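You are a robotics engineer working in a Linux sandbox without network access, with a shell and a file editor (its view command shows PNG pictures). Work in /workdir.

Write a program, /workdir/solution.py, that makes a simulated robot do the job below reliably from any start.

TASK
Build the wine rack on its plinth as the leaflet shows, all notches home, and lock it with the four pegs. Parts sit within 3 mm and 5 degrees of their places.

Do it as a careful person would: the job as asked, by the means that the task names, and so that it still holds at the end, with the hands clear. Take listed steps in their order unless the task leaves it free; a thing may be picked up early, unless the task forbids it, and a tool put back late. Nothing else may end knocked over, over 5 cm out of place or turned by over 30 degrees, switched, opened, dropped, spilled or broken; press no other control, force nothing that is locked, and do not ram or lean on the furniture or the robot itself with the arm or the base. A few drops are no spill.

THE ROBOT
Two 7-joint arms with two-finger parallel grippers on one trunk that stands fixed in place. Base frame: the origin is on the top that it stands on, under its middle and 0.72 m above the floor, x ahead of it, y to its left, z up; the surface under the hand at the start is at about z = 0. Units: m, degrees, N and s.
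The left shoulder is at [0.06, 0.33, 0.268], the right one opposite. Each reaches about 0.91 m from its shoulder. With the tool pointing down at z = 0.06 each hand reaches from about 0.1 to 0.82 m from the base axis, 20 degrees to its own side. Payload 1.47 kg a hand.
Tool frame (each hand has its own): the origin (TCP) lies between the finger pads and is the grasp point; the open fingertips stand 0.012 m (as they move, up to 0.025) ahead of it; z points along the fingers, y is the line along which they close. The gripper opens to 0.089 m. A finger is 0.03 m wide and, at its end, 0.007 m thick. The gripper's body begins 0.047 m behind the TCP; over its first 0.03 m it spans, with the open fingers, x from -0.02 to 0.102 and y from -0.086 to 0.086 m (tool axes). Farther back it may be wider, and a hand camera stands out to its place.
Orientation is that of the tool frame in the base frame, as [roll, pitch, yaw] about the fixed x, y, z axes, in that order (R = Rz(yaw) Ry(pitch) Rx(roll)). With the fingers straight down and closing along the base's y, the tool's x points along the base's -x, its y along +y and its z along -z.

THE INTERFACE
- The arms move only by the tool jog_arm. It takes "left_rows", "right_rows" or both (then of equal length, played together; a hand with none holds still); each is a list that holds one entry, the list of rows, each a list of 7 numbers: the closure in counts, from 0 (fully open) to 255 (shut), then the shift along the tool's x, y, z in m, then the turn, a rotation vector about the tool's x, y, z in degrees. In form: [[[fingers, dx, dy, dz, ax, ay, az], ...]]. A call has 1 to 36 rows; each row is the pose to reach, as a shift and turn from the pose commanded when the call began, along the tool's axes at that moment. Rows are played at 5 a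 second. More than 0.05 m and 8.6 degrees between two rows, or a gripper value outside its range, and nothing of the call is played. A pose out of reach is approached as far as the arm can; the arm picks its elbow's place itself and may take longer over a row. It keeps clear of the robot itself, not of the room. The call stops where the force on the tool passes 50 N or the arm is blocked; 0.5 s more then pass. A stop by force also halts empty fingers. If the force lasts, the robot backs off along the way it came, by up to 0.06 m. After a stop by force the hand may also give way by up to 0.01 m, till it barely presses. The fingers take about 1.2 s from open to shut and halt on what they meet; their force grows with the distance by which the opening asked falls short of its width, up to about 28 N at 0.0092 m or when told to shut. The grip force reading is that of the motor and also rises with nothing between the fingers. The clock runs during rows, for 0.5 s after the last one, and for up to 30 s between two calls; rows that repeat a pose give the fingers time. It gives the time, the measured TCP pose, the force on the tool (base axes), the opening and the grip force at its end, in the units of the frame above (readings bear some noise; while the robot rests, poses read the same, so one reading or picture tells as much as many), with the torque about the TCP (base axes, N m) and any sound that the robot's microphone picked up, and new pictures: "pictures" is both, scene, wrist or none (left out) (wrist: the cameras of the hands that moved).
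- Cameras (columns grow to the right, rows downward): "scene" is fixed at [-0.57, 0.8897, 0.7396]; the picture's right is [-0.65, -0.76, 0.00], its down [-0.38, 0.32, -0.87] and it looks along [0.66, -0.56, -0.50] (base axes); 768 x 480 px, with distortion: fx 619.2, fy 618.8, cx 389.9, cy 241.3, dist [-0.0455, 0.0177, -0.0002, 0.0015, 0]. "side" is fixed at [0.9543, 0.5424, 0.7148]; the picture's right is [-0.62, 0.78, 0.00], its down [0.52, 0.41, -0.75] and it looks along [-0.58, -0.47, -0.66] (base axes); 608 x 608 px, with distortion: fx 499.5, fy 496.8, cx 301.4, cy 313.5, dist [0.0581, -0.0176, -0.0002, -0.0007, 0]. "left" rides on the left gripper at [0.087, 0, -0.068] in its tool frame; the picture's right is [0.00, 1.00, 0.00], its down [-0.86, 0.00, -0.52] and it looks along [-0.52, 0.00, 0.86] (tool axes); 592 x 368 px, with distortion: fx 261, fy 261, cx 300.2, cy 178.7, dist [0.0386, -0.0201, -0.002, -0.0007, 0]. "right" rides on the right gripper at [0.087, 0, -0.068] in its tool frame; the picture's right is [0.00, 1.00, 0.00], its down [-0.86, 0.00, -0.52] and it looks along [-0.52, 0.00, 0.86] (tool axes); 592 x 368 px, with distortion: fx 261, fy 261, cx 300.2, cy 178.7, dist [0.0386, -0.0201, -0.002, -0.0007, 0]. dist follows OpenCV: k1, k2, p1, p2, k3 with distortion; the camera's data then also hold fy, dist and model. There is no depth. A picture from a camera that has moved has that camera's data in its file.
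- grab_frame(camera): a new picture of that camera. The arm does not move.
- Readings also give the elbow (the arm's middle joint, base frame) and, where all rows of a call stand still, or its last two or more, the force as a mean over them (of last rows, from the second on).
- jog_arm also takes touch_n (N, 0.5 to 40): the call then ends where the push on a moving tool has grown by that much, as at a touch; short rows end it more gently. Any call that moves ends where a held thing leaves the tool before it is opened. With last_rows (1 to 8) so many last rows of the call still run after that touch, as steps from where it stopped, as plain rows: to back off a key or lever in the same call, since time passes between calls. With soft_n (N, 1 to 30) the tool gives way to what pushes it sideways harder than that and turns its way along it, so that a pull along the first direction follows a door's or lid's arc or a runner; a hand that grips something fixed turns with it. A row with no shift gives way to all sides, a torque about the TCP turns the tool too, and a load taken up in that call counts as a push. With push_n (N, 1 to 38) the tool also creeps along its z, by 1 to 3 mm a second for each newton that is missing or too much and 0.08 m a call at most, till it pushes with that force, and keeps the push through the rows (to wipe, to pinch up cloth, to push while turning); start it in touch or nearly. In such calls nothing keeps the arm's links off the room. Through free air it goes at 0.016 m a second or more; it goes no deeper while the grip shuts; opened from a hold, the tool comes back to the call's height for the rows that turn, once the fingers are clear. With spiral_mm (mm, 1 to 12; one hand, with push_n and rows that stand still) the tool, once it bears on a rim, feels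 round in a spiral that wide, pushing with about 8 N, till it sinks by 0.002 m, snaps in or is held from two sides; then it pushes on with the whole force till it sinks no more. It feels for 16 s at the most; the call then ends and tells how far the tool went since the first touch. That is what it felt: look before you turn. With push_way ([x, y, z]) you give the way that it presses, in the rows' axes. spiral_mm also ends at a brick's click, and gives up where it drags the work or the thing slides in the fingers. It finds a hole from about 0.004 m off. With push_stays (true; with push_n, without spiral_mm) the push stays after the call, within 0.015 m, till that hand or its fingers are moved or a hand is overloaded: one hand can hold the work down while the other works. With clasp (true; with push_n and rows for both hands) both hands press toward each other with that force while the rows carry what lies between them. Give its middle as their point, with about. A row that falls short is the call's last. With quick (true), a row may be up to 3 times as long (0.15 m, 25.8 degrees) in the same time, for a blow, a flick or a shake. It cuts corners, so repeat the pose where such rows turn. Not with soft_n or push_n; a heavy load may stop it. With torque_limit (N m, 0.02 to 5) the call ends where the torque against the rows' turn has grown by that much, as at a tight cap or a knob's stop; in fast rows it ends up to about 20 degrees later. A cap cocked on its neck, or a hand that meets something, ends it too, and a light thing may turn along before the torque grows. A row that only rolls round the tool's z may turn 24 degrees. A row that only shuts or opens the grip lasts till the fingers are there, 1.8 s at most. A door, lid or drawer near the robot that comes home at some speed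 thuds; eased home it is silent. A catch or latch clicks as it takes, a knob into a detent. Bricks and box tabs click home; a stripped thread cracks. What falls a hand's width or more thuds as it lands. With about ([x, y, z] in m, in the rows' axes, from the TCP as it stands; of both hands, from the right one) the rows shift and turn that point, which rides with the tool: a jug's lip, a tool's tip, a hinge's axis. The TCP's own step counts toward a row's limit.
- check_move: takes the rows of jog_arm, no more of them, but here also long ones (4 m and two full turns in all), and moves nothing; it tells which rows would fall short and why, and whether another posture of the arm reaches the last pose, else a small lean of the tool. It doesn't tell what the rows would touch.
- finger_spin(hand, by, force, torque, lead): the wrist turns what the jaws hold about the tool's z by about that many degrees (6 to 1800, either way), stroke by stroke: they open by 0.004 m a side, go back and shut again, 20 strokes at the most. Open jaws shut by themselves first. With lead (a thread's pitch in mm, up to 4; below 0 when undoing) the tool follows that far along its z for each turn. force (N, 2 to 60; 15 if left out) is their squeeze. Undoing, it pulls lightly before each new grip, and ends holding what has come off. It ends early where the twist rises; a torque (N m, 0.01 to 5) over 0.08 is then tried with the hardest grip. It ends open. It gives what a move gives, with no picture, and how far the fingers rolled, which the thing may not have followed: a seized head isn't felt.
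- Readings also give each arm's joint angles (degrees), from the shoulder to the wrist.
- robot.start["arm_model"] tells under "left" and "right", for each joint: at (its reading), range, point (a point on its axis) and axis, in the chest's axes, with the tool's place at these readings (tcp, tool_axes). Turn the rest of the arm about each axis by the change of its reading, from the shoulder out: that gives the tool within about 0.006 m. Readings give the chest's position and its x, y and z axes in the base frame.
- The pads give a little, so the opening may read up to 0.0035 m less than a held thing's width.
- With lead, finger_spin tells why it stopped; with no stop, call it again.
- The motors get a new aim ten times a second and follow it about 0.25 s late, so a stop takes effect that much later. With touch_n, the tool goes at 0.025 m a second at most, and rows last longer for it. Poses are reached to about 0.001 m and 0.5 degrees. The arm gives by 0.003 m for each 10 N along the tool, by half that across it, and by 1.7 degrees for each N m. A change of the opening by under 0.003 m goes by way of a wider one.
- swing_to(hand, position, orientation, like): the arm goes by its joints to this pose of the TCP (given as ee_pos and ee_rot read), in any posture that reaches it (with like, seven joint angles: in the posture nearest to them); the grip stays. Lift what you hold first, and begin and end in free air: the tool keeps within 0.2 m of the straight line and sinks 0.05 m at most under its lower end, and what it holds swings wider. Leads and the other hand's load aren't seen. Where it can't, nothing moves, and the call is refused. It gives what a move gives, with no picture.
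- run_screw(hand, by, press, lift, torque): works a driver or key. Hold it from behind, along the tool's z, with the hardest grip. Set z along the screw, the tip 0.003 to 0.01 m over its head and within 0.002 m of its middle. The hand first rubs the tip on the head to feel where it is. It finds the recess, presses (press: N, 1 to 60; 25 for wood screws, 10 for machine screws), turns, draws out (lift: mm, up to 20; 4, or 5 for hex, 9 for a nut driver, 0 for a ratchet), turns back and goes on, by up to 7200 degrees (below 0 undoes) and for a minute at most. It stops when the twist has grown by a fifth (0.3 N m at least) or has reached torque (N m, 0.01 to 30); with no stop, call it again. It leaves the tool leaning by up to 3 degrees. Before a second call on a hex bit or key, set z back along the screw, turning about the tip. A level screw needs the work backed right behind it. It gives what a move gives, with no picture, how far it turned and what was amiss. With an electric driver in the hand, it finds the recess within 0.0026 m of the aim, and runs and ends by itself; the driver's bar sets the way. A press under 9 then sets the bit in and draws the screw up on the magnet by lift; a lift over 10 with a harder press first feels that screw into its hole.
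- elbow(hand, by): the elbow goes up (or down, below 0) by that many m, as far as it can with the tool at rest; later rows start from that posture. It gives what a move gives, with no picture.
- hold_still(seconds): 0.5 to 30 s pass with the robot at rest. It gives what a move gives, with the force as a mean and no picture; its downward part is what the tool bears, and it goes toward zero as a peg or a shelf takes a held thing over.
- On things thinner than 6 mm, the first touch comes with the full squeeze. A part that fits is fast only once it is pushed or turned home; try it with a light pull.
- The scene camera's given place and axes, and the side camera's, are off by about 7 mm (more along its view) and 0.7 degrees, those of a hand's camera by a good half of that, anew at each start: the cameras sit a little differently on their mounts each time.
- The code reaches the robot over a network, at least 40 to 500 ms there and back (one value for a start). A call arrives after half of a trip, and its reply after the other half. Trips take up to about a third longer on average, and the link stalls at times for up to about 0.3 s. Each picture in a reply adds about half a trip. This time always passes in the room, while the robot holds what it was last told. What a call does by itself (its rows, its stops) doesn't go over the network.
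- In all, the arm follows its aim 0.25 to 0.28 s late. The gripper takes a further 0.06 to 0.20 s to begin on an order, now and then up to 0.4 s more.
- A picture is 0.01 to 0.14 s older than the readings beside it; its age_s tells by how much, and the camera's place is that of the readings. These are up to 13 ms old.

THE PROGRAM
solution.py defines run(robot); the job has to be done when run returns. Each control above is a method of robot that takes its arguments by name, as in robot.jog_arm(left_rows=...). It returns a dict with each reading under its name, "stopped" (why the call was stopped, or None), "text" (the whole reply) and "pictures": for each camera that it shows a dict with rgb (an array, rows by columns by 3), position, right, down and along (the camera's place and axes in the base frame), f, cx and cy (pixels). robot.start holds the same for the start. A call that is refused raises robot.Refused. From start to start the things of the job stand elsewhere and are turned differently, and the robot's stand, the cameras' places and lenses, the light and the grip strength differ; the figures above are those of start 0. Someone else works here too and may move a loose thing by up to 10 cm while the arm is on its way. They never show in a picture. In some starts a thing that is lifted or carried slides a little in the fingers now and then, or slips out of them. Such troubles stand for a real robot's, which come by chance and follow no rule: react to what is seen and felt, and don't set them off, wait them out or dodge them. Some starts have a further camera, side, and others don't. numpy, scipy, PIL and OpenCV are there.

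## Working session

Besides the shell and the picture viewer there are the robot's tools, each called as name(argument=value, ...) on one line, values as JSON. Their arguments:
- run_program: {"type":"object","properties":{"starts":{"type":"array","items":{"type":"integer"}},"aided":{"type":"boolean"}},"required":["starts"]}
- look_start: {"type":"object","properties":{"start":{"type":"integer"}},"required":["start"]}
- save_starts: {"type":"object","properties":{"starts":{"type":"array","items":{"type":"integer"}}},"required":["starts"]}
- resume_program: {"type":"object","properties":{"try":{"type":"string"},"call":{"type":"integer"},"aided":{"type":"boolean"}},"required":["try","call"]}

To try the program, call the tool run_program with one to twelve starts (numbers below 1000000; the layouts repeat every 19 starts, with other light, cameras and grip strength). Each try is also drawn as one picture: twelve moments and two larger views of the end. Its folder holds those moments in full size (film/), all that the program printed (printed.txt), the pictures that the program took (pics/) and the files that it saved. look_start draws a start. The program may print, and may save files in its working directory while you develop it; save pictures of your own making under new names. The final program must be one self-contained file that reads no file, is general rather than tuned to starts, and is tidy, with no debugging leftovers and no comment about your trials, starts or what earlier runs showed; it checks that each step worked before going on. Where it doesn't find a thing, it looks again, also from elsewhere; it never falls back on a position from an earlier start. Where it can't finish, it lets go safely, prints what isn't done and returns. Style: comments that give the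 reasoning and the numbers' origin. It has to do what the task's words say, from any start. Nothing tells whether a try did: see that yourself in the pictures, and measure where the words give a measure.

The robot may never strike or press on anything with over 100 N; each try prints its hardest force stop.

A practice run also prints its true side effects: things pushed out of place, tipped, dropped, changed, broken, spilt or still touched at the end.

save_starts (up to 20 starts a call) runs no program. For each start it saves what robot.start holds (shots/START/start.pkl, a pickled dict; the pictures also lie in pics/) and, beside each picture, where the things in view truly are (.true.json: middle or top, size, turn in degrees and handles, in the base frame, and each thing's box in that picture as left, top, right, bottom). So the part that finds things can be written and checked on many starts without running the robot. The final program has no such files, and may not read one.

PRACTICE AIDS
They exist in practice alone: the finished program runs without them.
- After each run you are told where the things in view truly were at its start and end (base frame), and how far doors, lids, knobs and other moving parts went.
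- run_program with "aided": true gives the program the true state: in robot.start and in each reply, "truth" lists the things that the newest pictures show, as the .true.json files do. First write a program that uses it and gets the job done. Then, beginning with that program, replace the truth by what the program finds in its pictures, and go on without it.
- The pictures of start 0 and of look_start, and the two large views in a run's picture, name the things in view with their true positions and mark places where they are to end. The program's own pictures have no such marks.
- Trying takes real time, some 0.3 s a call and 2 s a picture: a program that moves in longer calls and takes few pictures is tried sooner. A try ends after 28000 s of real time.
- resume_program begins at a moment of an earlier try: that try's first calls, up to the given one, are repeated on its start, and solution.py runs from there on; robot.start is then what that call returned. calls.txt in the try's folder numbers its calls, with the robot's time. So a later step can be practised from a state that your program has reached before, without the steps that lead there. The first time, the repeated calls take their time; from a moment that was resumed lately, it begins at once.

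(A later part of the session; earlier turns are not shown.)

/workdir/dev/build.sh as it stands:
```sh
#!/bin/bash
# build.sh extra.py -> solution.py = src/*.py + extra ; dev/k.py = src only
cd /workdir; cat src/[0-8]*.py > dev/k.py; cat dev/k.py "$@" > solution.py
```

```bash
cd /workdir && cat src/80_work.py src/85_build.py dev/x_common.py dev/x_build.py dev/sim_plan.py dev/log.sh
```

```text
# ---------------------------------------------------------------- taking and putting

RESTING = play(10, 10, 0.5, 0.5, 0.5, 5)  # in the base's axes: a thing whose height and lean are known, seen once more
IN_PADS = play(4, 0.3, 4, 0.4, 3, 0.4)  # in the tool's axes: a thing may slide and turn between the pads, no more
SHIFTED = play(1, 1, 0.4, 0.1, 0.1, 0.3)  # the plinth, which is loose
SEATED = play(0.4, 0.4, 0.3, 0.4, 0.1, 0.2)  # what the play in the notches allows
HOME = 0.002  # a part counts as home within this; on a notch's edge it stands 10 mm higher


def spread(shape, a, b):
    """How far the ends of a thing are apart between two of its poses."""
    corners = box_corners(shape.bounds[None])[0] * ((0, 0, 1) if shape is PEG else (1, 0, 1))
    return np.linalg.norm(apply(a, corners) - apply(b, corners), axis=1).max()


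class Worker(Planner):
    """Takes things and puts them down or into the rack, checking each step."""

    def __init__(self, robot):
        super().__init__(robot)
        self.built = {}  # number of a place: the body in it

    def measure(self, body, views, weights, reach=6):
        """Fits a body to fresh views. If they don't show it near where it should be, it is left as it was."""
        before = body.pose
        match = fit({body: (before, weights)}, views, self.visible(), reach)[body]
        self.note("  measure", body.shape.name, *match, inverse(before) @ body.pose)
        if match.share < 0.42 or match.count < 15:
            body.pose = before
        return match.share >= 0.42 and match.count >= 15

    def take(self, pick):
        hand, body, grip = pick[:3]
        self.note("take", hand, body, grip.cost, grip.before, grip.gap)
        self.withdraw(hand)
        if abs(self.gap(hand) - grip.gap) > 0.002:
            self.step(hand, gap=grip.gap)
        self.go(hand, pick.approach[0], then=[*pick.approach, *pick.lift])
        self.views = []
        for distances, options in (((0.05,), {"pace": 0.015}), ((0.018, 0), {"pace": 0.005, "touch_n": 5})):
            self.look(hand)
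            if not self.measure(body, self.views, about(RESTING, pose(rotation=body.pose[:3, :3])), 9):
                raise Trouble("the %s is not where it was" % body)
            at = body.pose @ grip.before
            stopped = self.creep(hand, at, -at[:3, 2], distances, **options)
        miss = untwist(inverse(at) @ self.tool(hand))
        self.note("  down", stopped, twist(miss), self.force(hand))
        if np.linalg.norm(miss[:3]) > 0.003:
            self.shunned.append((hand, pick.approach[0]))
            raise Trouble("the fingers did not get to the %s: %s" % (body, stopped))
        self.step(hand, gap=0, rest=1)
        miss = untwist(inverse(at) @ self.tool(hand))
        self.note("  shut", self.gap(hand), self.last[hand + "_grip_force"], twist(miss), self.force(hand))
        # The pads bring the thing into their middle plane; within that plane it stays where it was.
        self.held[hand] = body, inverse(grip.after @ twist(miss * (1, 0, 1, 0, 1, 0)))
        stopped = self.slide(hand, pick.rise, pace=0.015)
        self.note("  lift", stopped, self.gap(hand), self.force(hand))
        self.views = []
        if self.gap(hand) < 0.004:
            raise Trouble("the %s hand is empty" % hand)

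    def align(self, hand, place, slot, watched):
        """Measures the held thing and its seat in the same pictures, so that the cameras' errors drop out."""
        body, in_hand = self.held[hand]
        views = [self.look(other(hand))] if watched else []
        views.append(self.look(hand))
        if not self.measure(self.plinth, views, SHIFTED):
            raise Trouble("the rack is not where it was")
        weights = about(IN_PADS, in_hand)
        self.measure(body, views[:1], weights, 12)
        if not self.measure(body, views, weights, 5):
            raise Trouble("the %s is not seen in the hand" % body.shape.name)
        self.held[hand] = body, inverse(views[-1].tool) @ body.pose
        self.note("  in hand", in_hand, self.held[hand][1])
        return self.seat(place, slot, views)

    def seat(self, place, slot, views):
        """Where a thing has to go: the plinth's groove, the notches of the two parts under it, or a bar's hole."""
        seat = self.plinth.pose @ slot
        offsets = []
        for number in [p.number for p in PLACES if p.layer == place.layer - 1]:
            part = self.built[number]
            planned = part.pose
            span = RAIL_SPAN if part.shape is RAIL else SIDE_SPAN
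            notch = min(((s * span, 0, part.shape.high[2]) for s in (-1, 1)), key=lambda n: np.linalg.norm(apply(planned, n) - seat[:3, 3]))
            if place.shape is not PEG or np.linalg.norm(apply(planned, notch) - seat[:3, 3]) < 0.03:
                self.measure(part, views, SEATED, 4)
                offsets.append([apply(inverse(seat) @ where, notch) for where in (planned, part.pose)])
                part.pose = planned
        if not offsets:
            return seat
        planned, found = np.moveaxis(offsets, 1, 0)
        yaw = math.degrees(np.ptp(planned[:, 0]) and np.diff(found[:, 1])[0] / np.diff(planned[:, 0])[0])
        return seat @ flat(*(found - planned).mean(0), yaw)

    def release(self, hand, gap):
        body, in_hand = self.held[hand]
        body.pose = self.tool(hand) @ in_hand
        self.step(hand, gap=gap, rest=1)
        self.held[hand] = None
        self.step(hand, shift(z=-0.06), pace=0.015)
        self.views = []

    def height(self, hand, seat):
        return (self.tool(hand) @ self.held[hand][1])[2, 3] - seat[2, 3]

    def log(self, tag, hand, seat, *more):
        self.note("  " + tag, inverse(seat) @ self.tool(hand) @ self.held[hand][1], self.force(hand), np.array(self.last[hand + "_ft_torque"]), *more)

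    def sink(self, hand, seat):
        """Lowers what the hand holds till it bears on something. Returns whether it is then home."""
        way = self.tool(hand)[:3, :3].T @ Z * -(self.height(hand, seat) + 0.005)
        stopped = self.step(hand, pose(way), pace=0.002, touch_n=7)
        self.log("sink", hand, seat, bool(stopped))
        return self.height(hand, seat) < HOME

    def wiggle(self, hand, seat, radius):
        """Pushes down lightly and moves the thing about in a small loop, till the notches' lead-ins take it."""
        to_tool = inverse(self.tool(hand))
        centre = shift(z=self.height(hand, seat)) @ seat @ inverse(self.held[hand][1])
        loop = [shift(radius * cosd(a), radius * sind(a)) for a in range(0, 361, 45)] + [np.eye(4)] * 3
        stopped = self.jog(hand, [untwist(to_tool @ move @ centre) for move in loop], push_n=4, push_way=(-to_tool[:3, 2]).tolist())
        self.log("wiggle", hand, seat, stopped)

    def insert(self, hand, place, seat):
        self.creep(hand, seat @ inverse(self.held[hand][1]), Z, place.entry - place.release + np.array([0.014, 0.007, 0.002]), pace=0.006)
        self.log("creep", hand, seat)
        for radius in (0.001, 0.0018):
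            if self.sink(hand, seat):
                return True
            self.wiggle(hand, seat, radius)
        return self.sink(hand, seat)

    def fit_in(self, hand, place, put):
        body = self.held[hand][0]
        slot = inverse(self.plinth.pose) @ put.target
        self.note("fit", hand, place.shape.name, slot, put.postures[0])
        self.go(hand, put.postures[0], then=put.postures)
        end = 0 if body.shape is PEG else body.shape.high[0] - 0.02
        points = apply(put.target, [(x, 0, place.entry + 0.02 if end else -0.01) for x in (-end, end)])
        watched = self.stand_by(hand, points, self.tool(hand)[:3, 1], put.postures)
        self.note("  watched", watched, self.joints(other(hand)))
        for _ in range(3):
            seat = self.align(hand, place, slot, watched)
            if self.insert(hand, place, seat):
                break
            self.slide(hand, (place.entry - place.release + HOVER - self.height(hand, seat)) * Z, pace=0.008)
        else:
            raise Trouble("the %s does not go in" % body.shape.name)
        self.release(hand, put.gap)
        body.base, body.on_base = self.plinth, shift(z=-place.release) @ slot
        self.built[place.number] = body
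        views = [self.look(h) for h in HANDS if watched or h == hand]
        self.measure(self.plinth, views, SHIFTED)
        planned = body.pose
        self.measure(body, views, play(2, 2, 8, 2, 3, 1), 12)
        body.pose = planned

    def set_down(self, hand, put):
        body = self.held[hand][0]
        self.note("set down", hand, body.shape.name, put.target)
        self.go(hand, put.postures[0], then=put.postures)
        at = put.target @ inverse(self.held[hand][1])
        self.creep(hand, at, Z, (0.02,), pace=0.015)
        stopped = self.creep(hand, at, Z, (-0.002,), pace=0.003, touch_n=3)
        self.log("down", hand, put.target, stopped)
        self.release(hand, put.gap)
        body.pose = shift(z=-0.002) @ put.target
        if not self.measure(body, [self.look(hand)], about(RESTING, pose(rotation=body.pose[:3, :3])), 12):
            raise Trouble("the %s is not where it was put" % body)


# ---------------------------------------------------------------- the job

class Builder(Worker):
    """Works through the leaflet one step at a time, each chosen from how things stand."""

    def __init__(self, robot):
        super().__init__(robot)
        self.peg_spots = []  # where a peg can still be taken when the rack stands

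    def open_places(self):
        """The empty places of the lowest layer that has any."""
        empty = [place for place in PLACES if place.number not in self.built]
        return [place for place in empty if place.layer == empty[0].layer]

    def loose(self, shape):
        return [body for body in self.lying_about() if body.shape is shape and body.base is None]

    def targets(self, places):
        """The poses in which a part may be let go at some places, and from how high it comes."""
        turns = range(0, 360, 30) if places[0].shape is PEG else (0, 180)
        poses = [shift(z=p.release) @ self.plinth.pose @ p.slot @ turn(Z, a) for p in places for a in turns]
        return poses, places[0].entry - places[0].release + HOVER

    @contextlib.contextmanager
    def finished(self):
        """Plans in the room as it will be when only the pegs are left."""
        bodies = self.bodies
        self.bodies = [b for b in bodies if b.shape not in LAYERS]
        self.bodies += [Body(p.shape, self.plinth.pose @ p.slot, self.plinth) for p in PLACES if p.shape is not PEG]
        try:
            yield
        finally:
            self.bodies = bodies

    def test_of_spots(self, shape):
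        """A test of whether a thing that waits at some pose can be brought from there to its place."""
        places = [p for p in PLACES if p.shape is shape and p.number not in self.built]
        targets = self.targets([p for p in places if p.layer == places[0].layer])
        room = self.finished if shape is PEG else contextlib.nullcontext
        body, grips = Body(shape, stance(shape)), []
        with room():
            for hand, _, grip in self.picks([body]):
                if grip.cost > FAIR_GRIP or len(grips) > 9:
                    break
                if all(h != hand or apart(g.after, grip.after)[1] > 5 for h, g in grips):
                    grips += [(hand, grip)] * bool(self.best_put(hand, (body, inverse(grip.after)), *targets))

        def useful(where):
            body.pose = where
            with room():
                return any(self.plan_pick(hand, body, grip) for hand, grip in grips)
        return useful

    def plan_relay(self, bodies):
        """A pick with which one of the things can be put where it is easier to get, or None."""
        for body in bodies:
            picks = []
            for hand, _, grip in self.picks([body]):
                if all(p.hand != hand or apart(p.grip.before, grip.before)[1] > 25 for p in picks):
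                    picks += filter(None, [self.plan_pick(hand, body, grip)])
                    if len(picks) > 4:
                        break
            holds = [(pick.hand, inverse(pick.grip.after)) for pick in picks]
            wait = holds and self.plan_wait(body, holds, self.test_of_spots(body.shape))
            if wait:
                return next(pick for pick, hold in zip(picks, holds) if hold[1] is wait[1])
        return None

    def walled_in(self):
        """The pegs that the finished rack would keep the hands from."""
        pegs = []
        with self.finished():
            for peg in self.loose(PEG):
                if not any(apart(peg.pose, spot)[0] < 0.003 for spot in self.peg_spots):
                    if any(self.plan_pick(*option) for option in self.picks([peg]) if option[2].cost < FAIR_GRIP):
                        self.peg_spots.append(peg.pose)
                    else:
                        pegs.append(peg)
        return pegs

    def deliver(self, hand):
        """Builds in what a hand holds or, if that can't be done now or with this grip, puts it down."""
        (body, in_hand), places = self.held[hand], self.open_places()
        put = body.shape is places[0].shape and self.best_put(hand, self.held[hand], *self.targets(places))
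        if put:
            place = min(places, key=lambda p: apart(self.plinth.pose @ p.slot, put.target)[0])
            return self.fit_in(hand, place, put)
        wait = self.plan_wait(body, [(hand, in_hand)], self.test_of_spots(body.shape))
        wait = wait or self.plan_wait(body, [(hand, in_hand)], lambda where: True)
        if wait is None:
            raise Trouble("no place to put the %s down" % body.shape.name)
        return self.set_down(hand, wait[2])

    def advance(self):
        for hand in HANDS:
            if self.held[hand]:
                return self.deliver(hand)
        places = self.open_places()
        pick = places[0].shape is not PEG and self.plan_relay(self.walled_in())
        if not pick:
            bodies = self.loose(places[0].shape)
            pick = self.plan_move(bodies, *self.targets(places), FAIR_GRIP if places[0].shape is PEG else np.inf)
            pick = pick or self.plan_relay(bodies)
        if not pick:
            raise Trouble("no way to bring a %s to its place" % places[0].shape.name)
        return self.take(pick)

import pickle,time,os,traceback
def desc(T):
    e=Rotation.from_matrix(T[:3,:3]).as_euler('xyz',degrees=True); return '(%.1f %.1f %.1f | %.2f %.2f %.2f)'%(*T[:3,3]*1000,*e)
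LOG=open('log.txt','w',buffering=1)
def fmt(x):
    if isinstance(x,np.ndarray): return desc(x) if x.shape==(4,4) else np.array2string(x,precision=4,suppress_small=True)
    if isinstance(x,(float,np.floating)): return '%.3f'%x
    if isinstance(x,(tuple,list)): return '['+' '.join(fmt(a) for a in x)+']'
    return str(x)
class Counted:
    def __init__(s,r,n=0):
        s.r=r; s.n=n; s.Refused=r.Refused; s.start=dict(r.start)
    def __getattr__(s,name):
        if name.startswith('__'): raise AttributeError(name)
        f=getattr(s.r,name)
        def call(**kw):
            s.n+=1; return f(**kw)
        return call
def note(self,*w): LOG.write('%6.1f #%d %s\n'%(self.last['clock'],self.robot.n,' '.join(fmt(x) for x in w)))
Watcher.note=note
_trouble=Trouble.__init__
def _tinit(self,*a): LOG.write('       TROUBLE %s\n'%a); _trouble(self,*a)
Trouble.__init__=_tinit
os.makedirs('views',exist_ok=True)
_look=Watcher.look
def look(self,hand):
    v=_look(self,hand); v.n=self.robot.n; v.hand=hand
    d={k:x for k,x in v.__dict__.items() if k not in('camera','smooth','_cells','clear')}; d['clear']=np.packbits(v.clear)
    c=v.camera; d['cam']=(c.error,c.table,c.mount); d['bodies']=[(b.shape.name,b.pose) for b in self.bodies if b.shape.colour]
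    d['last']={k:x for k,x in self.last.items() if k not in('pictures','text','arm_model')}
    d['held']={h:x and (self.bodies.index(x[0]),x[1]) for h,x in self.held.items()}
    pickle.dump(d,open('views/%03d.pkl'%v.n,'wb')); return v
Watcher.look=look
SHAPES={s.name:s for s in list(KIT)+[BENCH]}
class _P(pickle.Pickler):
    def __init__(s,f): super().__init__(f); s.objs=[]
    def persistent_id(s,o):
        if isinstance(o,Shape): return ('s',o.name)
        if isinstance(o,Place): return ('p',o.number)
        if isinstance(o,(Body,Camera)):
            if not any(o is x for x in s.objs): s.objs.append(o)
            return (type(o).__name__,[o is x for x in s.objs].index(True))
class _U(pickle.Unpickler):
    def __init__(s,f): super().__init__(f); s.objs={}
    def persistent_load(s,p):
        if p[0]=='s': return SHAPES[p[1]]
        if p[0]=='p': return PLACES[p[1]]
        c=globals()[p[0]]; return s.objs.setdefault(p[1],c.__new__(c))
SKIP=('robot','arms','arm_balls','fixed','views','last')
def checkpoint(w):
    os.makedirs('cp',exist_ok=True)
    d={k:x for k,x in w.__dict__.items() if k not in SKIP}; d['last']={k:x for k,x in w.last.items() if k not in('pictures','arm_model')}
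    with open('cp/%03d.pkl'%w.robot.n,'wb') as f:
        p=_P(f); p.dump(d); i=0
        while i<len(p.objs): p.dump(p.objs[i].__dict__); i+=1
    w.note('== checkpoint',len(w.built),'cpu',round(time.process_time()))
def restore(w,path):
    with open(path,'rb') as f:
        u=_U(f); d=u.load(); i=0
        while i<len(u.objs): x=u.load(); u.objs[i].__dict__.update(x); i+=1
    w.__dict__.update(d); w.views=[]; return w
def begin(robot,resume):
    if resume:
        r=Counted(robot,resume[1]); r.start=dict(pickle.load(open('/workdir/runs/%s/start.pkl'%resume[0],'rb')))
    else: r=Counted(robot)
    pickle.dump({k:x for k,x in r.start.items() if k!='pictures'},open('start.pkl','wb'))
    w=Builder(r)
    if resume: restore(w,'/workdir/runs/%s/cp/%03d.pkl'%tuple(resume))
    else: w.survey()
    return w
RESUME=None
def run(robot):
    w=begin(robot,RESUME); fails=0
    try:
        while len(w.built)<len(PLACES):
            checkpoint(w); w.advance(); w.shunned=[]
    except Trouble as e: print('TROUBLE',e)
    checkpoint(w)
    print(len(w.built),w.last['clock'],round(time.process_time()))
# dry run of the whole job with perfect execution: planning and routes only
import sys,time; sys.path.insert(0,'/workdir/dev')
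from tr import *
class Dry(Builder):
    def setq(s,h,q):
        s.last[h+'_joint angles']=list(q); T=s.arms[h].forward(q)[0]
        s.last[h+'_ee_pos']=T[:3,3]; s.last[h+'_ee_rot']=Rotation.from_matrix(T[:3,:3]).as_euler('xyz',degrees=True)
    def slide(s,h,way,**k): s.setq(h,s.arms[h].posture(shift(*way)@s.tool(h),s.joints(h)))
    def follow(s,h,way): s.setq(h,way[-1])
    def take(s,p):
        s.last[p.hand+'_finger_gap']=p.grip.gap; s.go(p.hand,p.approach[0],then=[*p.approach,*p.lift]); s.setq(p.hand,p.lift[-1]); s.last[p.hand+'_finger_gap']=0.014
        s.held[p.hand]=p.body,inverse(p.grip.after); s.out.append('%s%s%.0f'%({PANEL:'P',RAIL:'R',RUNNER:'U',BAR:'B',PEG:'g'}[p.body.shape],p.hand[0],p.grip.cost))
    def drop(s,h,put):
        (abs(s.joints(h)-put.postures[0]).max()<1 or s.go(h,put.postures[0],then=put.postures)); s.setq(h,put.postures[-1]); s.last[h+'_finger_gap']=put.gap; b=s.held[h][0]; s.held[h]=None; return b
    def fit_in(s,h,place,put):
        s.go(h,put.postures[0],then=put.postures); b=s.held[h][0]; e=(b.shape.high[0]-0.02)*(b.shape is not PEG)
        ok=s.stand_by(h,apply(put.target,[(-e,0,place.entry+0.02),(e,0,place.entry+0.02)]),s.tool(h)[:3,1],put.postures)
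        if ok:
            eye=apply(s.tool(other(h))@s.cameras[other(h)].mount,np.zeros(3)); d=eye-put.target[:3,3]; s.out[-1]+='/%.0f,%.0f'%(np.linalg.norm(d)*100,math.degrees(math.acos(abs(unit(d)@s.tool(h)[:3,1]))))
        else: s.out[-1]+='/BLIND'
        b=s.drop(h,put); b.base,b.on_base=s.plinth,place.slot; s.built[place.number]=b
    def set_down(s,h,put):
        b=s.drop(h,put); b.pose=shift(z=-0.002)@put.target; s.out[-1]+='>(%.2f,%.2f)'%tuple(b.middle[:2])
for s in map(int,sys.argv[1:]):
    w=mover(s,Dry); w.last=dict(w.last); w.bodies=lay(s); w.bench=w.all(BENCH)[0]; w.out=[]; t=time.process_time(); fails=0
    for h in HANDS: w.cameras[h]=cp('011_start3',51).cameras[h]
    for h in HANDS: w.setq(h,np.array([0,-20,0,110,0,90,0.]))
    while len(w.built)<18 and fails<6 and len(w.out)<40:
        t1=time.process_time()
        try: w.advance(); fails=0; w.shunned=[]
        except Trouble as e: w.out.append('[%s]'%e); fails+=1
        if time.process_time()-t1>8: w.out.append('{%.0fs}'%(time.process_time()-t1))
    print(s,len(w.built),'%.0fs'%(time.process_time()-t),' '.join(w.out),flush=True)
#!/bin/bash
# log.sh run [from-call] : log without the survey
awk -v n=${2:-0} '{c=$2; sub("#","",c)} /found/ && !on {next} /checkpoint/ {on=1} c+0>=n || /TROUBLE/' /workdir/runs/$1/log.txt | cut -c1-${3:-200}
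```

```bash
cd /workdir && cat dev/tr.py dev/why.py dev/x_exp.py; ls runs | tail -30
```

```text
# dev: truth bodies and logs
import json,glob,pickle,sys,numpy as np
sys.path.insert(0,'/workdir/dev')
import k
from k import *
SH={'dark top bar':BAR,'notched runner':RUNNER,'rack plinth':PLINTH,'scalloped rail':RAIL,'side panel':PANEL}
def things(s):
    seen={}
    for f in glob.glob(f'/workdir/shots/{s%19}/pics/*.true.json'):
        for t in json.load(open(f))['things']: seen[(t['name'],tuple(t['centre']))]=t
    return list(seen.values())
def truth(s):
    tr=things(s); out=[]
    for t in tr:
        if t['name'] in SH:
            sh=SH[t['name']]; c=t['centre']; out.append(Body(sh,flat(c[0],c[1],c[2]-t['size'][2]/2,t['yaw'])))
    p=np.array([t['centre'] for t in tr if t['name']=='side panel']).mean(0); famB=[t['yaw'] for t in tr if t['name']=='side panel'][0]!=0
    T=flat(p[0],p[1],0,180*famB)@shift(-0.469,0.365,0)
    out+=[Body(BENCH,T@flat(0.336,-0.05,0,-90)),Body(LEAFLET,T@flat(0.526,0.3335,0,-90)),Body(BLOCK,T@flat(0.213,-0.05,0,90)),
      Body(HOLDERS[0],T@flat(0.329,0.34,0,0)),Body(HOLDERS[1],T@flat(0.279,-0.365,0,0)),Body(HOLDERS[2],T@flat(0.469,-0.365,0,90))]
    return out
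class Fake:
    Refused=RuntimeError
    def __init__(s,start): s.start=start
def mover(s,cls=None): return (cls or Mover)(Fake(pickle.load(open(f'/workdir/shots/{s%19}/start.pkl','rb'))))
def load(s,files=None):
    m=mover(s); cams={h:Camera() for h in HANDS}; views=[]
    for f in files or [f'/workdir/runs/006_start{s}/log.pkl']:
      for l in pickle.load(open(f,'rb')):
        h,r,p=l[:3]; m.last=r; n=len(m.arm_balls[h][1])
        v=View(p,cams[h],m.tool(h),m.gap(h),np.vstack([m.fixed,m.balls_now(other(h)),m.balls_now(h)[:n-6]])); v.hand=h; v.tag=l[3] if len(l)>3 else ''; v.rgb=p['rgb']; views.append(v)
    for h in HANDS:
        vs=[v for v in views if v.hand==h]
        if vs: cams[h].learn_table(vs)
    return m,cams,views
def show(v,bodies,sc=2,allb=None,mask=True):
    im=cv2.resize(v.rgb[...,::-1] if hasattr(v,'rgb') else (v.smooth>>8).astype(np.uint8)[...,::-1],None,fx=sc,fy=sc,interpolation=cv2.INTER_CUBIC)
    if mask:
        cs=cv2.findContours(cv2.resize(v.clear,None,fx=sc,fy=sc,interpolation=0),cv2.RETR_LIST,cv2.CHAIN_APPROX_NONE)[0]; cv2.drawContours(im,cs,-1,(255,100,0),1)
    for b in bodies:
        o=Outline(v,b,allb or bodies)
        if len(o.marks)<1: continue
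        o.measure(3); w,sure=o.wanted(np.zeros(12),0.7)
        for p,s_ in zip(v.project(o.marks[:,:3],b.pose)[0],sure):
            cv2.circle(im,tuple(int(x) for x in ((p+0.5)*sc-0.5)*16),12 if sc<3 else 20,(0,255,0) if s_>0.5 else (255,0,255),-1,cv2.LINE_AA,4)
    return im
def sheet(ims,cols,out='/workdir/v/a.png'):
    h=max(i.shape[0] for i in ims); w=max(i.shape[1] for i in ims)
    ims=[cv2.copyMakeBorder(i,0,h-i.shape[0],0,w-i.shape[1],0) for i in ims]
    while len(ims)%cols: ims.append(ims[0]*0)
    cv2.imwrite(out,np.vstack([np.hstack(ims[k:k+cols]) for k in range(0,len(ims),cols)]))
def desc(T):
    e=Rotation.from_matrix(T[:3,:3]).as_euler('xyz',degrees=True); return '(%.1f %.1f %.1f | %.2f %.2f %.2f)'%(*T[:3,3]*1000,*e)
def orth(v,T,ur,vr,s=4,grid=10,gain=1.0,gam=1.0):
    U,V=np.meshgrid(np.arange(ur[0],ur[1],1/s),np.arange(vr[1],vr[0],-1/s))
    q=v.project(np.stack([U,V,0*U],-1)/1000,T)[0].astype(np.float32)
    im=cv2.remap((v.rgb if hasattr(v,'rgb') else (v.smooth>>8).astype(np.uint8))[...,::-1].copy(),q[...,0],q[...,1],cv2.INTER_CUBIC)
    im=np.clip(255*(im/255.*gain)**gam,0,255).astype(np.uint8); ov=im.copy()
    for a in range(int(np.ceil(ur[0]/grid))*grid,ur[1],grid):
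        x=int(round((a-ur[0])*s));cv2.line(ov,(x,0),(x,9999),(255,255,0),1);cv2.putText(im,str(a),(x+2,10),0,0.35,(255,255,255),1)
    for a in range(int(np.ceil(vr[0]/grid))*grid,vr[1],grid):
        y=int(round((vr[1]-a)*s));cv2.line(ov,(0,y),(9999,y),(255,255,0),1);cv2.putText(im,str(a),(2,y-2),0,0.35,(255,255,255),1)
    return cv2.addWeighted(im,0.8,ov,0.2,0)
def load0():
    m,cams,views=load(0,['runs/006_start0/log.pkl','runs/003_start0/log.pkl','runs/004_start0/log.pkl']); B=truth(0)
    P,E=pickle.load(open('/workdir/dev/fit0.pkl','rb'))
    for b,(n,T) in zip(B,P): b.pose=T
    for h in HANDS: cams[h].error=E[h]
    return m,cams,views,B
def edge_errors(pairs,shapes,far=0.3):
    # pairs: (view, bodies)
    acc={}
    for v,B in pairs:
        for b in B:
            if b.shape not in shapes: continue
            o=Outline(v,b,B)
            if len(o.marks)<4: continue
            o.measure(3); w,sure=o.wanted(np.zeros(12),1.5)
            for mk,r,wi,si in zip(o.marks,o.rows,w,sure):
                if np.linalg.norm(apply(b.pose,mk[:3])-v.eye)>far or si<0.4: continue
                p=mk[:3].copy(); d=mk[3:6]; sg=np.where(p<0,-1,1); sg[2]=1
                p=p*sg; d=d*sg; ax=np.argmax(abs(d))
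                key=(b.shape.name,'xyz'[ax] if abs(d[ax])>0.999 else 'o',*[(int(round(p[i]*1e3)) if i!=ax else -1) if abs(d[ax])>0.999 else int(round(p[i]*100))*10 for i in range(3)])
                acc.setdefault(key,[]).append(np.r_[r[:3]*sg/1000,wi])
    for key in sorted(acc):
        A=np.array(acc[key])
        if len(A)<12: continue
        N=A[:,:3].T@A[:,:3]+np.eye(3)*0.02*len(A); x=np.linalg.solve(N,A[:,:3].T@A[:,3])
        print(key,len(A),x.round(2),'rms %.2f'%np.std(A[:,3]-A[:,:3]@x))
SHAPES={s.name:s for s in list(KIT)+[BENCH]}
def lay(s): return [Body(SHAPES[n],T) for n,T in pickle.load(open(f'/workdir/dev/lay/{s%19}.pkl','rb'))]
import functools,os
@functools.lru_cache
def pic_files(d):
    ns=sorted(int(os.path.basename(f)[:-4]) for f in glob.glob(d+'/views/*.pkl'))
    fs=sorted((f for f in glob.glob(d+'/pics/*.png') if not os.path.basename(f).startswith('000')),key=lambda f:int(os.path.basename(f).split('_')[0]))
    return dict(zip(ns[::-1],fs[::-1]))
def loadview(d,n,cams=None):
    import os
    x=pickle.load(open(f'{d}/views/{n:03d}.pkl','rb')); v=View.__new__(View); v.__dict__.update(x)
    f=pic_files(d)[n]; v.rgb=cv2.imread(f)[...,::-1].copy()
    v.smooth=cv2.GaussianBlur(v.rgb.astype(np.uint16)*256,(0,0),0.7); v._cells=None
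    v.clear=np.unpackbits(x['clear'])[:v.rgb.shape[0]*v.rgb.shape[1]].reshape(v.rgb.shape[:2])
    if cams is not None and v.hand in cams: v.camera=cams[v.hand]
    else:
        v.camera=Camera(); v.camera.error,v.camera.table,m=x['cam']; v.camera.given=[m]; v.camera.known=True
        if cams is not None: cams[v.hand]=v.camera
    v.B=[Body(SHAPES[n_],T) for n_,T in x['bodies']]
    return v
def loadrun(d,ns=None):
    cams={}; ns=ns or sorted(pic_files(d))
    return [loadview(d,n,cams) for n in ns[::-1]][::-1]
def crop(v,p,half=40,sc=4,bodies=(),allb=None):
    im=show(v,bodies,sc,allb,mask=False); c=v.project(np.array([p]))[0][0]*sc
    im=cv2.getRectSubPix(im,(2*half*sc,2*half*sc),tuple(map(float,c))); cv2.putText(im,'#%s'%getattr(v,'n',''),(4,14),0,0.5,(0,255,255),1); return im

def top(B,S=260,x0=-0.15,y0=0.85,W=1.7,H=1.25):
    im=np.full((int(H*S),int(W*S),3),255,np.uint8)
    px=lambda p:np.c_[(y0-p[:,1])*S,(H+x0-p[:,0])*S]
    col={'yellow':(40,190,230),'red':(40,60,200),'brown':(40,60,90),'grey':(150,150,150),'white':(230,210,190),'table':(215,230,240)}
    for b in sorted(B,key=lambda b:(b.shape is not BENCH,b.shape.colour!='grey',b.shape is not PLINTH,b.shape is PEG)):
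        for i,c in enumerate(apply(b.pose,box_corners(b.shape.boxes))):
            cc=col[b.shape.colour] if b.shape is not PEG else (255,0,0)
            if b.shape is BENCH and i: cc=(120,200,120)
            if b.shape is BENCH and i==3: continue
            cv2.fillConvexPoly(im,cv2.convexHull((px(c)*16).astype(np.int32)),cc,cv2.LINE_AA,4)
    for y in (.33,-.33):
        c=tuple(px(np.array([[.06,y]]))[0].astype(int).tolist()); cv2.circle(im,c,int(.055*S),(0,0,0),-1); cv2.circle(im,c,int(.71*S),(0,0,0),1)
    cv2.circle(im,tuple(px(np.array([[0,0.]]))[0].astype(int).tolist()),int(.06*S),(0,0,0),-1)
    return im

class _P(pickle.Pickler):
    def __init__(s,f): super().__init__(f); s.objs=[]
    def persistent_id(s,o):
        if isinstance(o,Shape): return ('s',o.name)
        if isinstance(o,Place): return ('p',o.number)
        if isinstance(o,(Body,Camera)):
            if not any(o is x for x in s.objs): s.objs.append(o)
            return (type(o).__name__,[o is x for x in s.objs].index(True))
class _U(pickle.Unpickler):
    def __init__(s,f): super().__init__(f); s.objs={}
    def persistent_load(s,p):
        if p[0]=='s': return SHAPES[p[1]]
        if p[0]=='p': return PLACES[p[1]]
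        c=globals()[p[0]]; return s.objs.setdefault(p[1],c.__new__(c))
SKIP=('robot','arms','arm_balls','fixed','views','last')
def checkpoint(w):
    os.makedirs('cp',exist_ok=True)
    d={k:x for k,x in w.__dict__.items() if k not in SKIP}; d['last']={k:x for k,x in w.last.items() if k not in('pictures','arm_model')}
    with open('cp/%03d.pkl'%w.robot.n,'wb') as f:
        p=_P(f); p.dump(d); i=0
        while i<len(p.objs): p.dump(p.objs[i].__dict__); i+=1
    w.note('== checkpoint',len(w.built),'cpu',round(time.process_time()))
def restore(w,path):
    with open(path,'rb') as f:
        u=_U(f); d=u.load(); i=0
        while i<len(u.objs): x=u.load(); u.objs[i].__dict__.update(x); i+=1
    w.__dict__.update(d); w.views=[]; return w

def cp(d,n,cls=None):
    w=(cls or Builder)(Fake(pickle.load(open(f'/workdir/runs/{d}/start.pkl','rb')))); w.robot.n=n
    return restore(w,f'/workdir/runs/{d}/cp/{n:03d}.pkl')
import sys,time,collections; sys.path.insert(0,'dev')
from tr import *
def why(w,b,n=6):
    c=collections.Counter(); near=[]
    for h,bb,g in w.picks([b]):
        at=b.pose@g.before; balls=hand_balls(g.gap); ce,r=apply_all([at],balls[:,:3]),balls[:,3]*1.27
        a=w.gaps(ce,r).min(); f=between_balls(ce,r,w.fixed).min()
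        if a<0: c['hand-body']+=1; continue
        if f<0: c['hand-fixed']+=1; continue
        qs=w.arms[h].postures(at)
        if not len(qs): c['ik']+=1; continue
        cl=w.clearance(h,qs,g.gap,grow=1.27)
        if cl.max()<0: c['arm']+=1; near.append((cl.max(),h,g.cost,qs[cl.argmax()].round(),at[:3,2].round(2),'arm')); continue
        ap=w.snug(h,[at@shift(z=-d) for d in np.linspace(0,.075,5)],g.gap)
        if ap is None: c['approach']+=1; near.append((cl.max(),h,g.cost,qs[cl.argmax()].round(),at[:3,2].round(2),'appr')); continue
        hv=w.clearance(h,ap[-1],g.gap)[0]
        if w.plan_pick(h,b,g): c['ok']+=1
        else: c['hover' if hv<0.02 else 'lift']+=1; near.append((hv,h,g.cost,qs[cl.argmax()].round(),at[:3,2].round(2),'hover/lift'))
    print(b,dict(c))
    for x in sorted(near,key=lambda x:-x[0])[:n]: print('    %.3f'%x[0],*x[1:])
if __name__=='__main__':
  for s,p in ((3,(.053,-.082)),(15,(.110,-.018)),(17,(.049,-.082))):
    w=mover(s,Planner); w.bodies=[x for x in lay(s) if x.shape not in LAYERS]
    why(w,min(w.all(PEG),key=lambda b:np.linalg.norm(b.middle[:2]-p)))
RESUME=('011_start4',65)
import re
def run(robot):
    w=begin(robot,RESUME); rng=np.random.default_rng(1); out=[]
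    w.step('left',gap=0.03)
    for h,p in (('left',(0.2,0.05,0.2)),('left',(0.1,0.16,0.2)),('left',(0.2,-0.16,0.2)),('left',(0.26,0.3,0.22)),('right',(0.16,-0.1,0.2)),('right',(0.27,-0.3,0.33)),('right',(0.2,0.16,0.2))):
      for yaw in (0,120,240):
        T=flat(*p,yaw+rng.uniform(-30,30))@DOWN@turn(Y,rng.uniform(-10,25)); q=w.arms[h].posture(T)
        if q is None or w.clearance(h,q)[0]<0.02: continue
        try: w.go(h,q)
        except Trouble: continue
        T=w.tool(h)
        for k in range(9):
            goal=[np.array([0,0,rng.uniform(0,0.3)]),np.array([0.06,0.33*np.sign(p[1]),rng.uniform(0,0.25)])][k%2]+rng.normal(size=3)*0.04
            d=goal-T[:3,3]; d=unit(d)*0.216; v=T[:3,:3].T@d
            r=w.robot.check_move(**{h+'_rows':[[[w.counts[h],*(v*i/36).tolist(),0,0,0] for i in range(1,37)]]})
            out.append((h,T,d,w.joints(h),w.joints(other(h)),w.gap(other(h)),r['text']))
    pickle.dump(out,open('probe.pkl','wb'))
006_start9
008_start0
008_start1
008_start2
008_start3
008_start4
008_start5
008_start6
008_start7
008_start8
008_start9
009_start10
009_start11
009_start12
009_start13
009_start14
009_start15
009_start16
009_start17
009_start18
010_start0
010_start7
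011_start1
011_start3
011_start4
011_start7
011_start8
012_start3
013_start4
014_start4
```

```bash
cd /workdir && dev/build.sh dev/x_common.py dev/x_build.py && python -c "import solution" ; rm -f log.txt; rmdir views 2>/dev/null; df -h /workdir | tail -1; du -sh runs
```

```text
/dev/vda        252G  2.3G   79G   3% /
680M	runs
```

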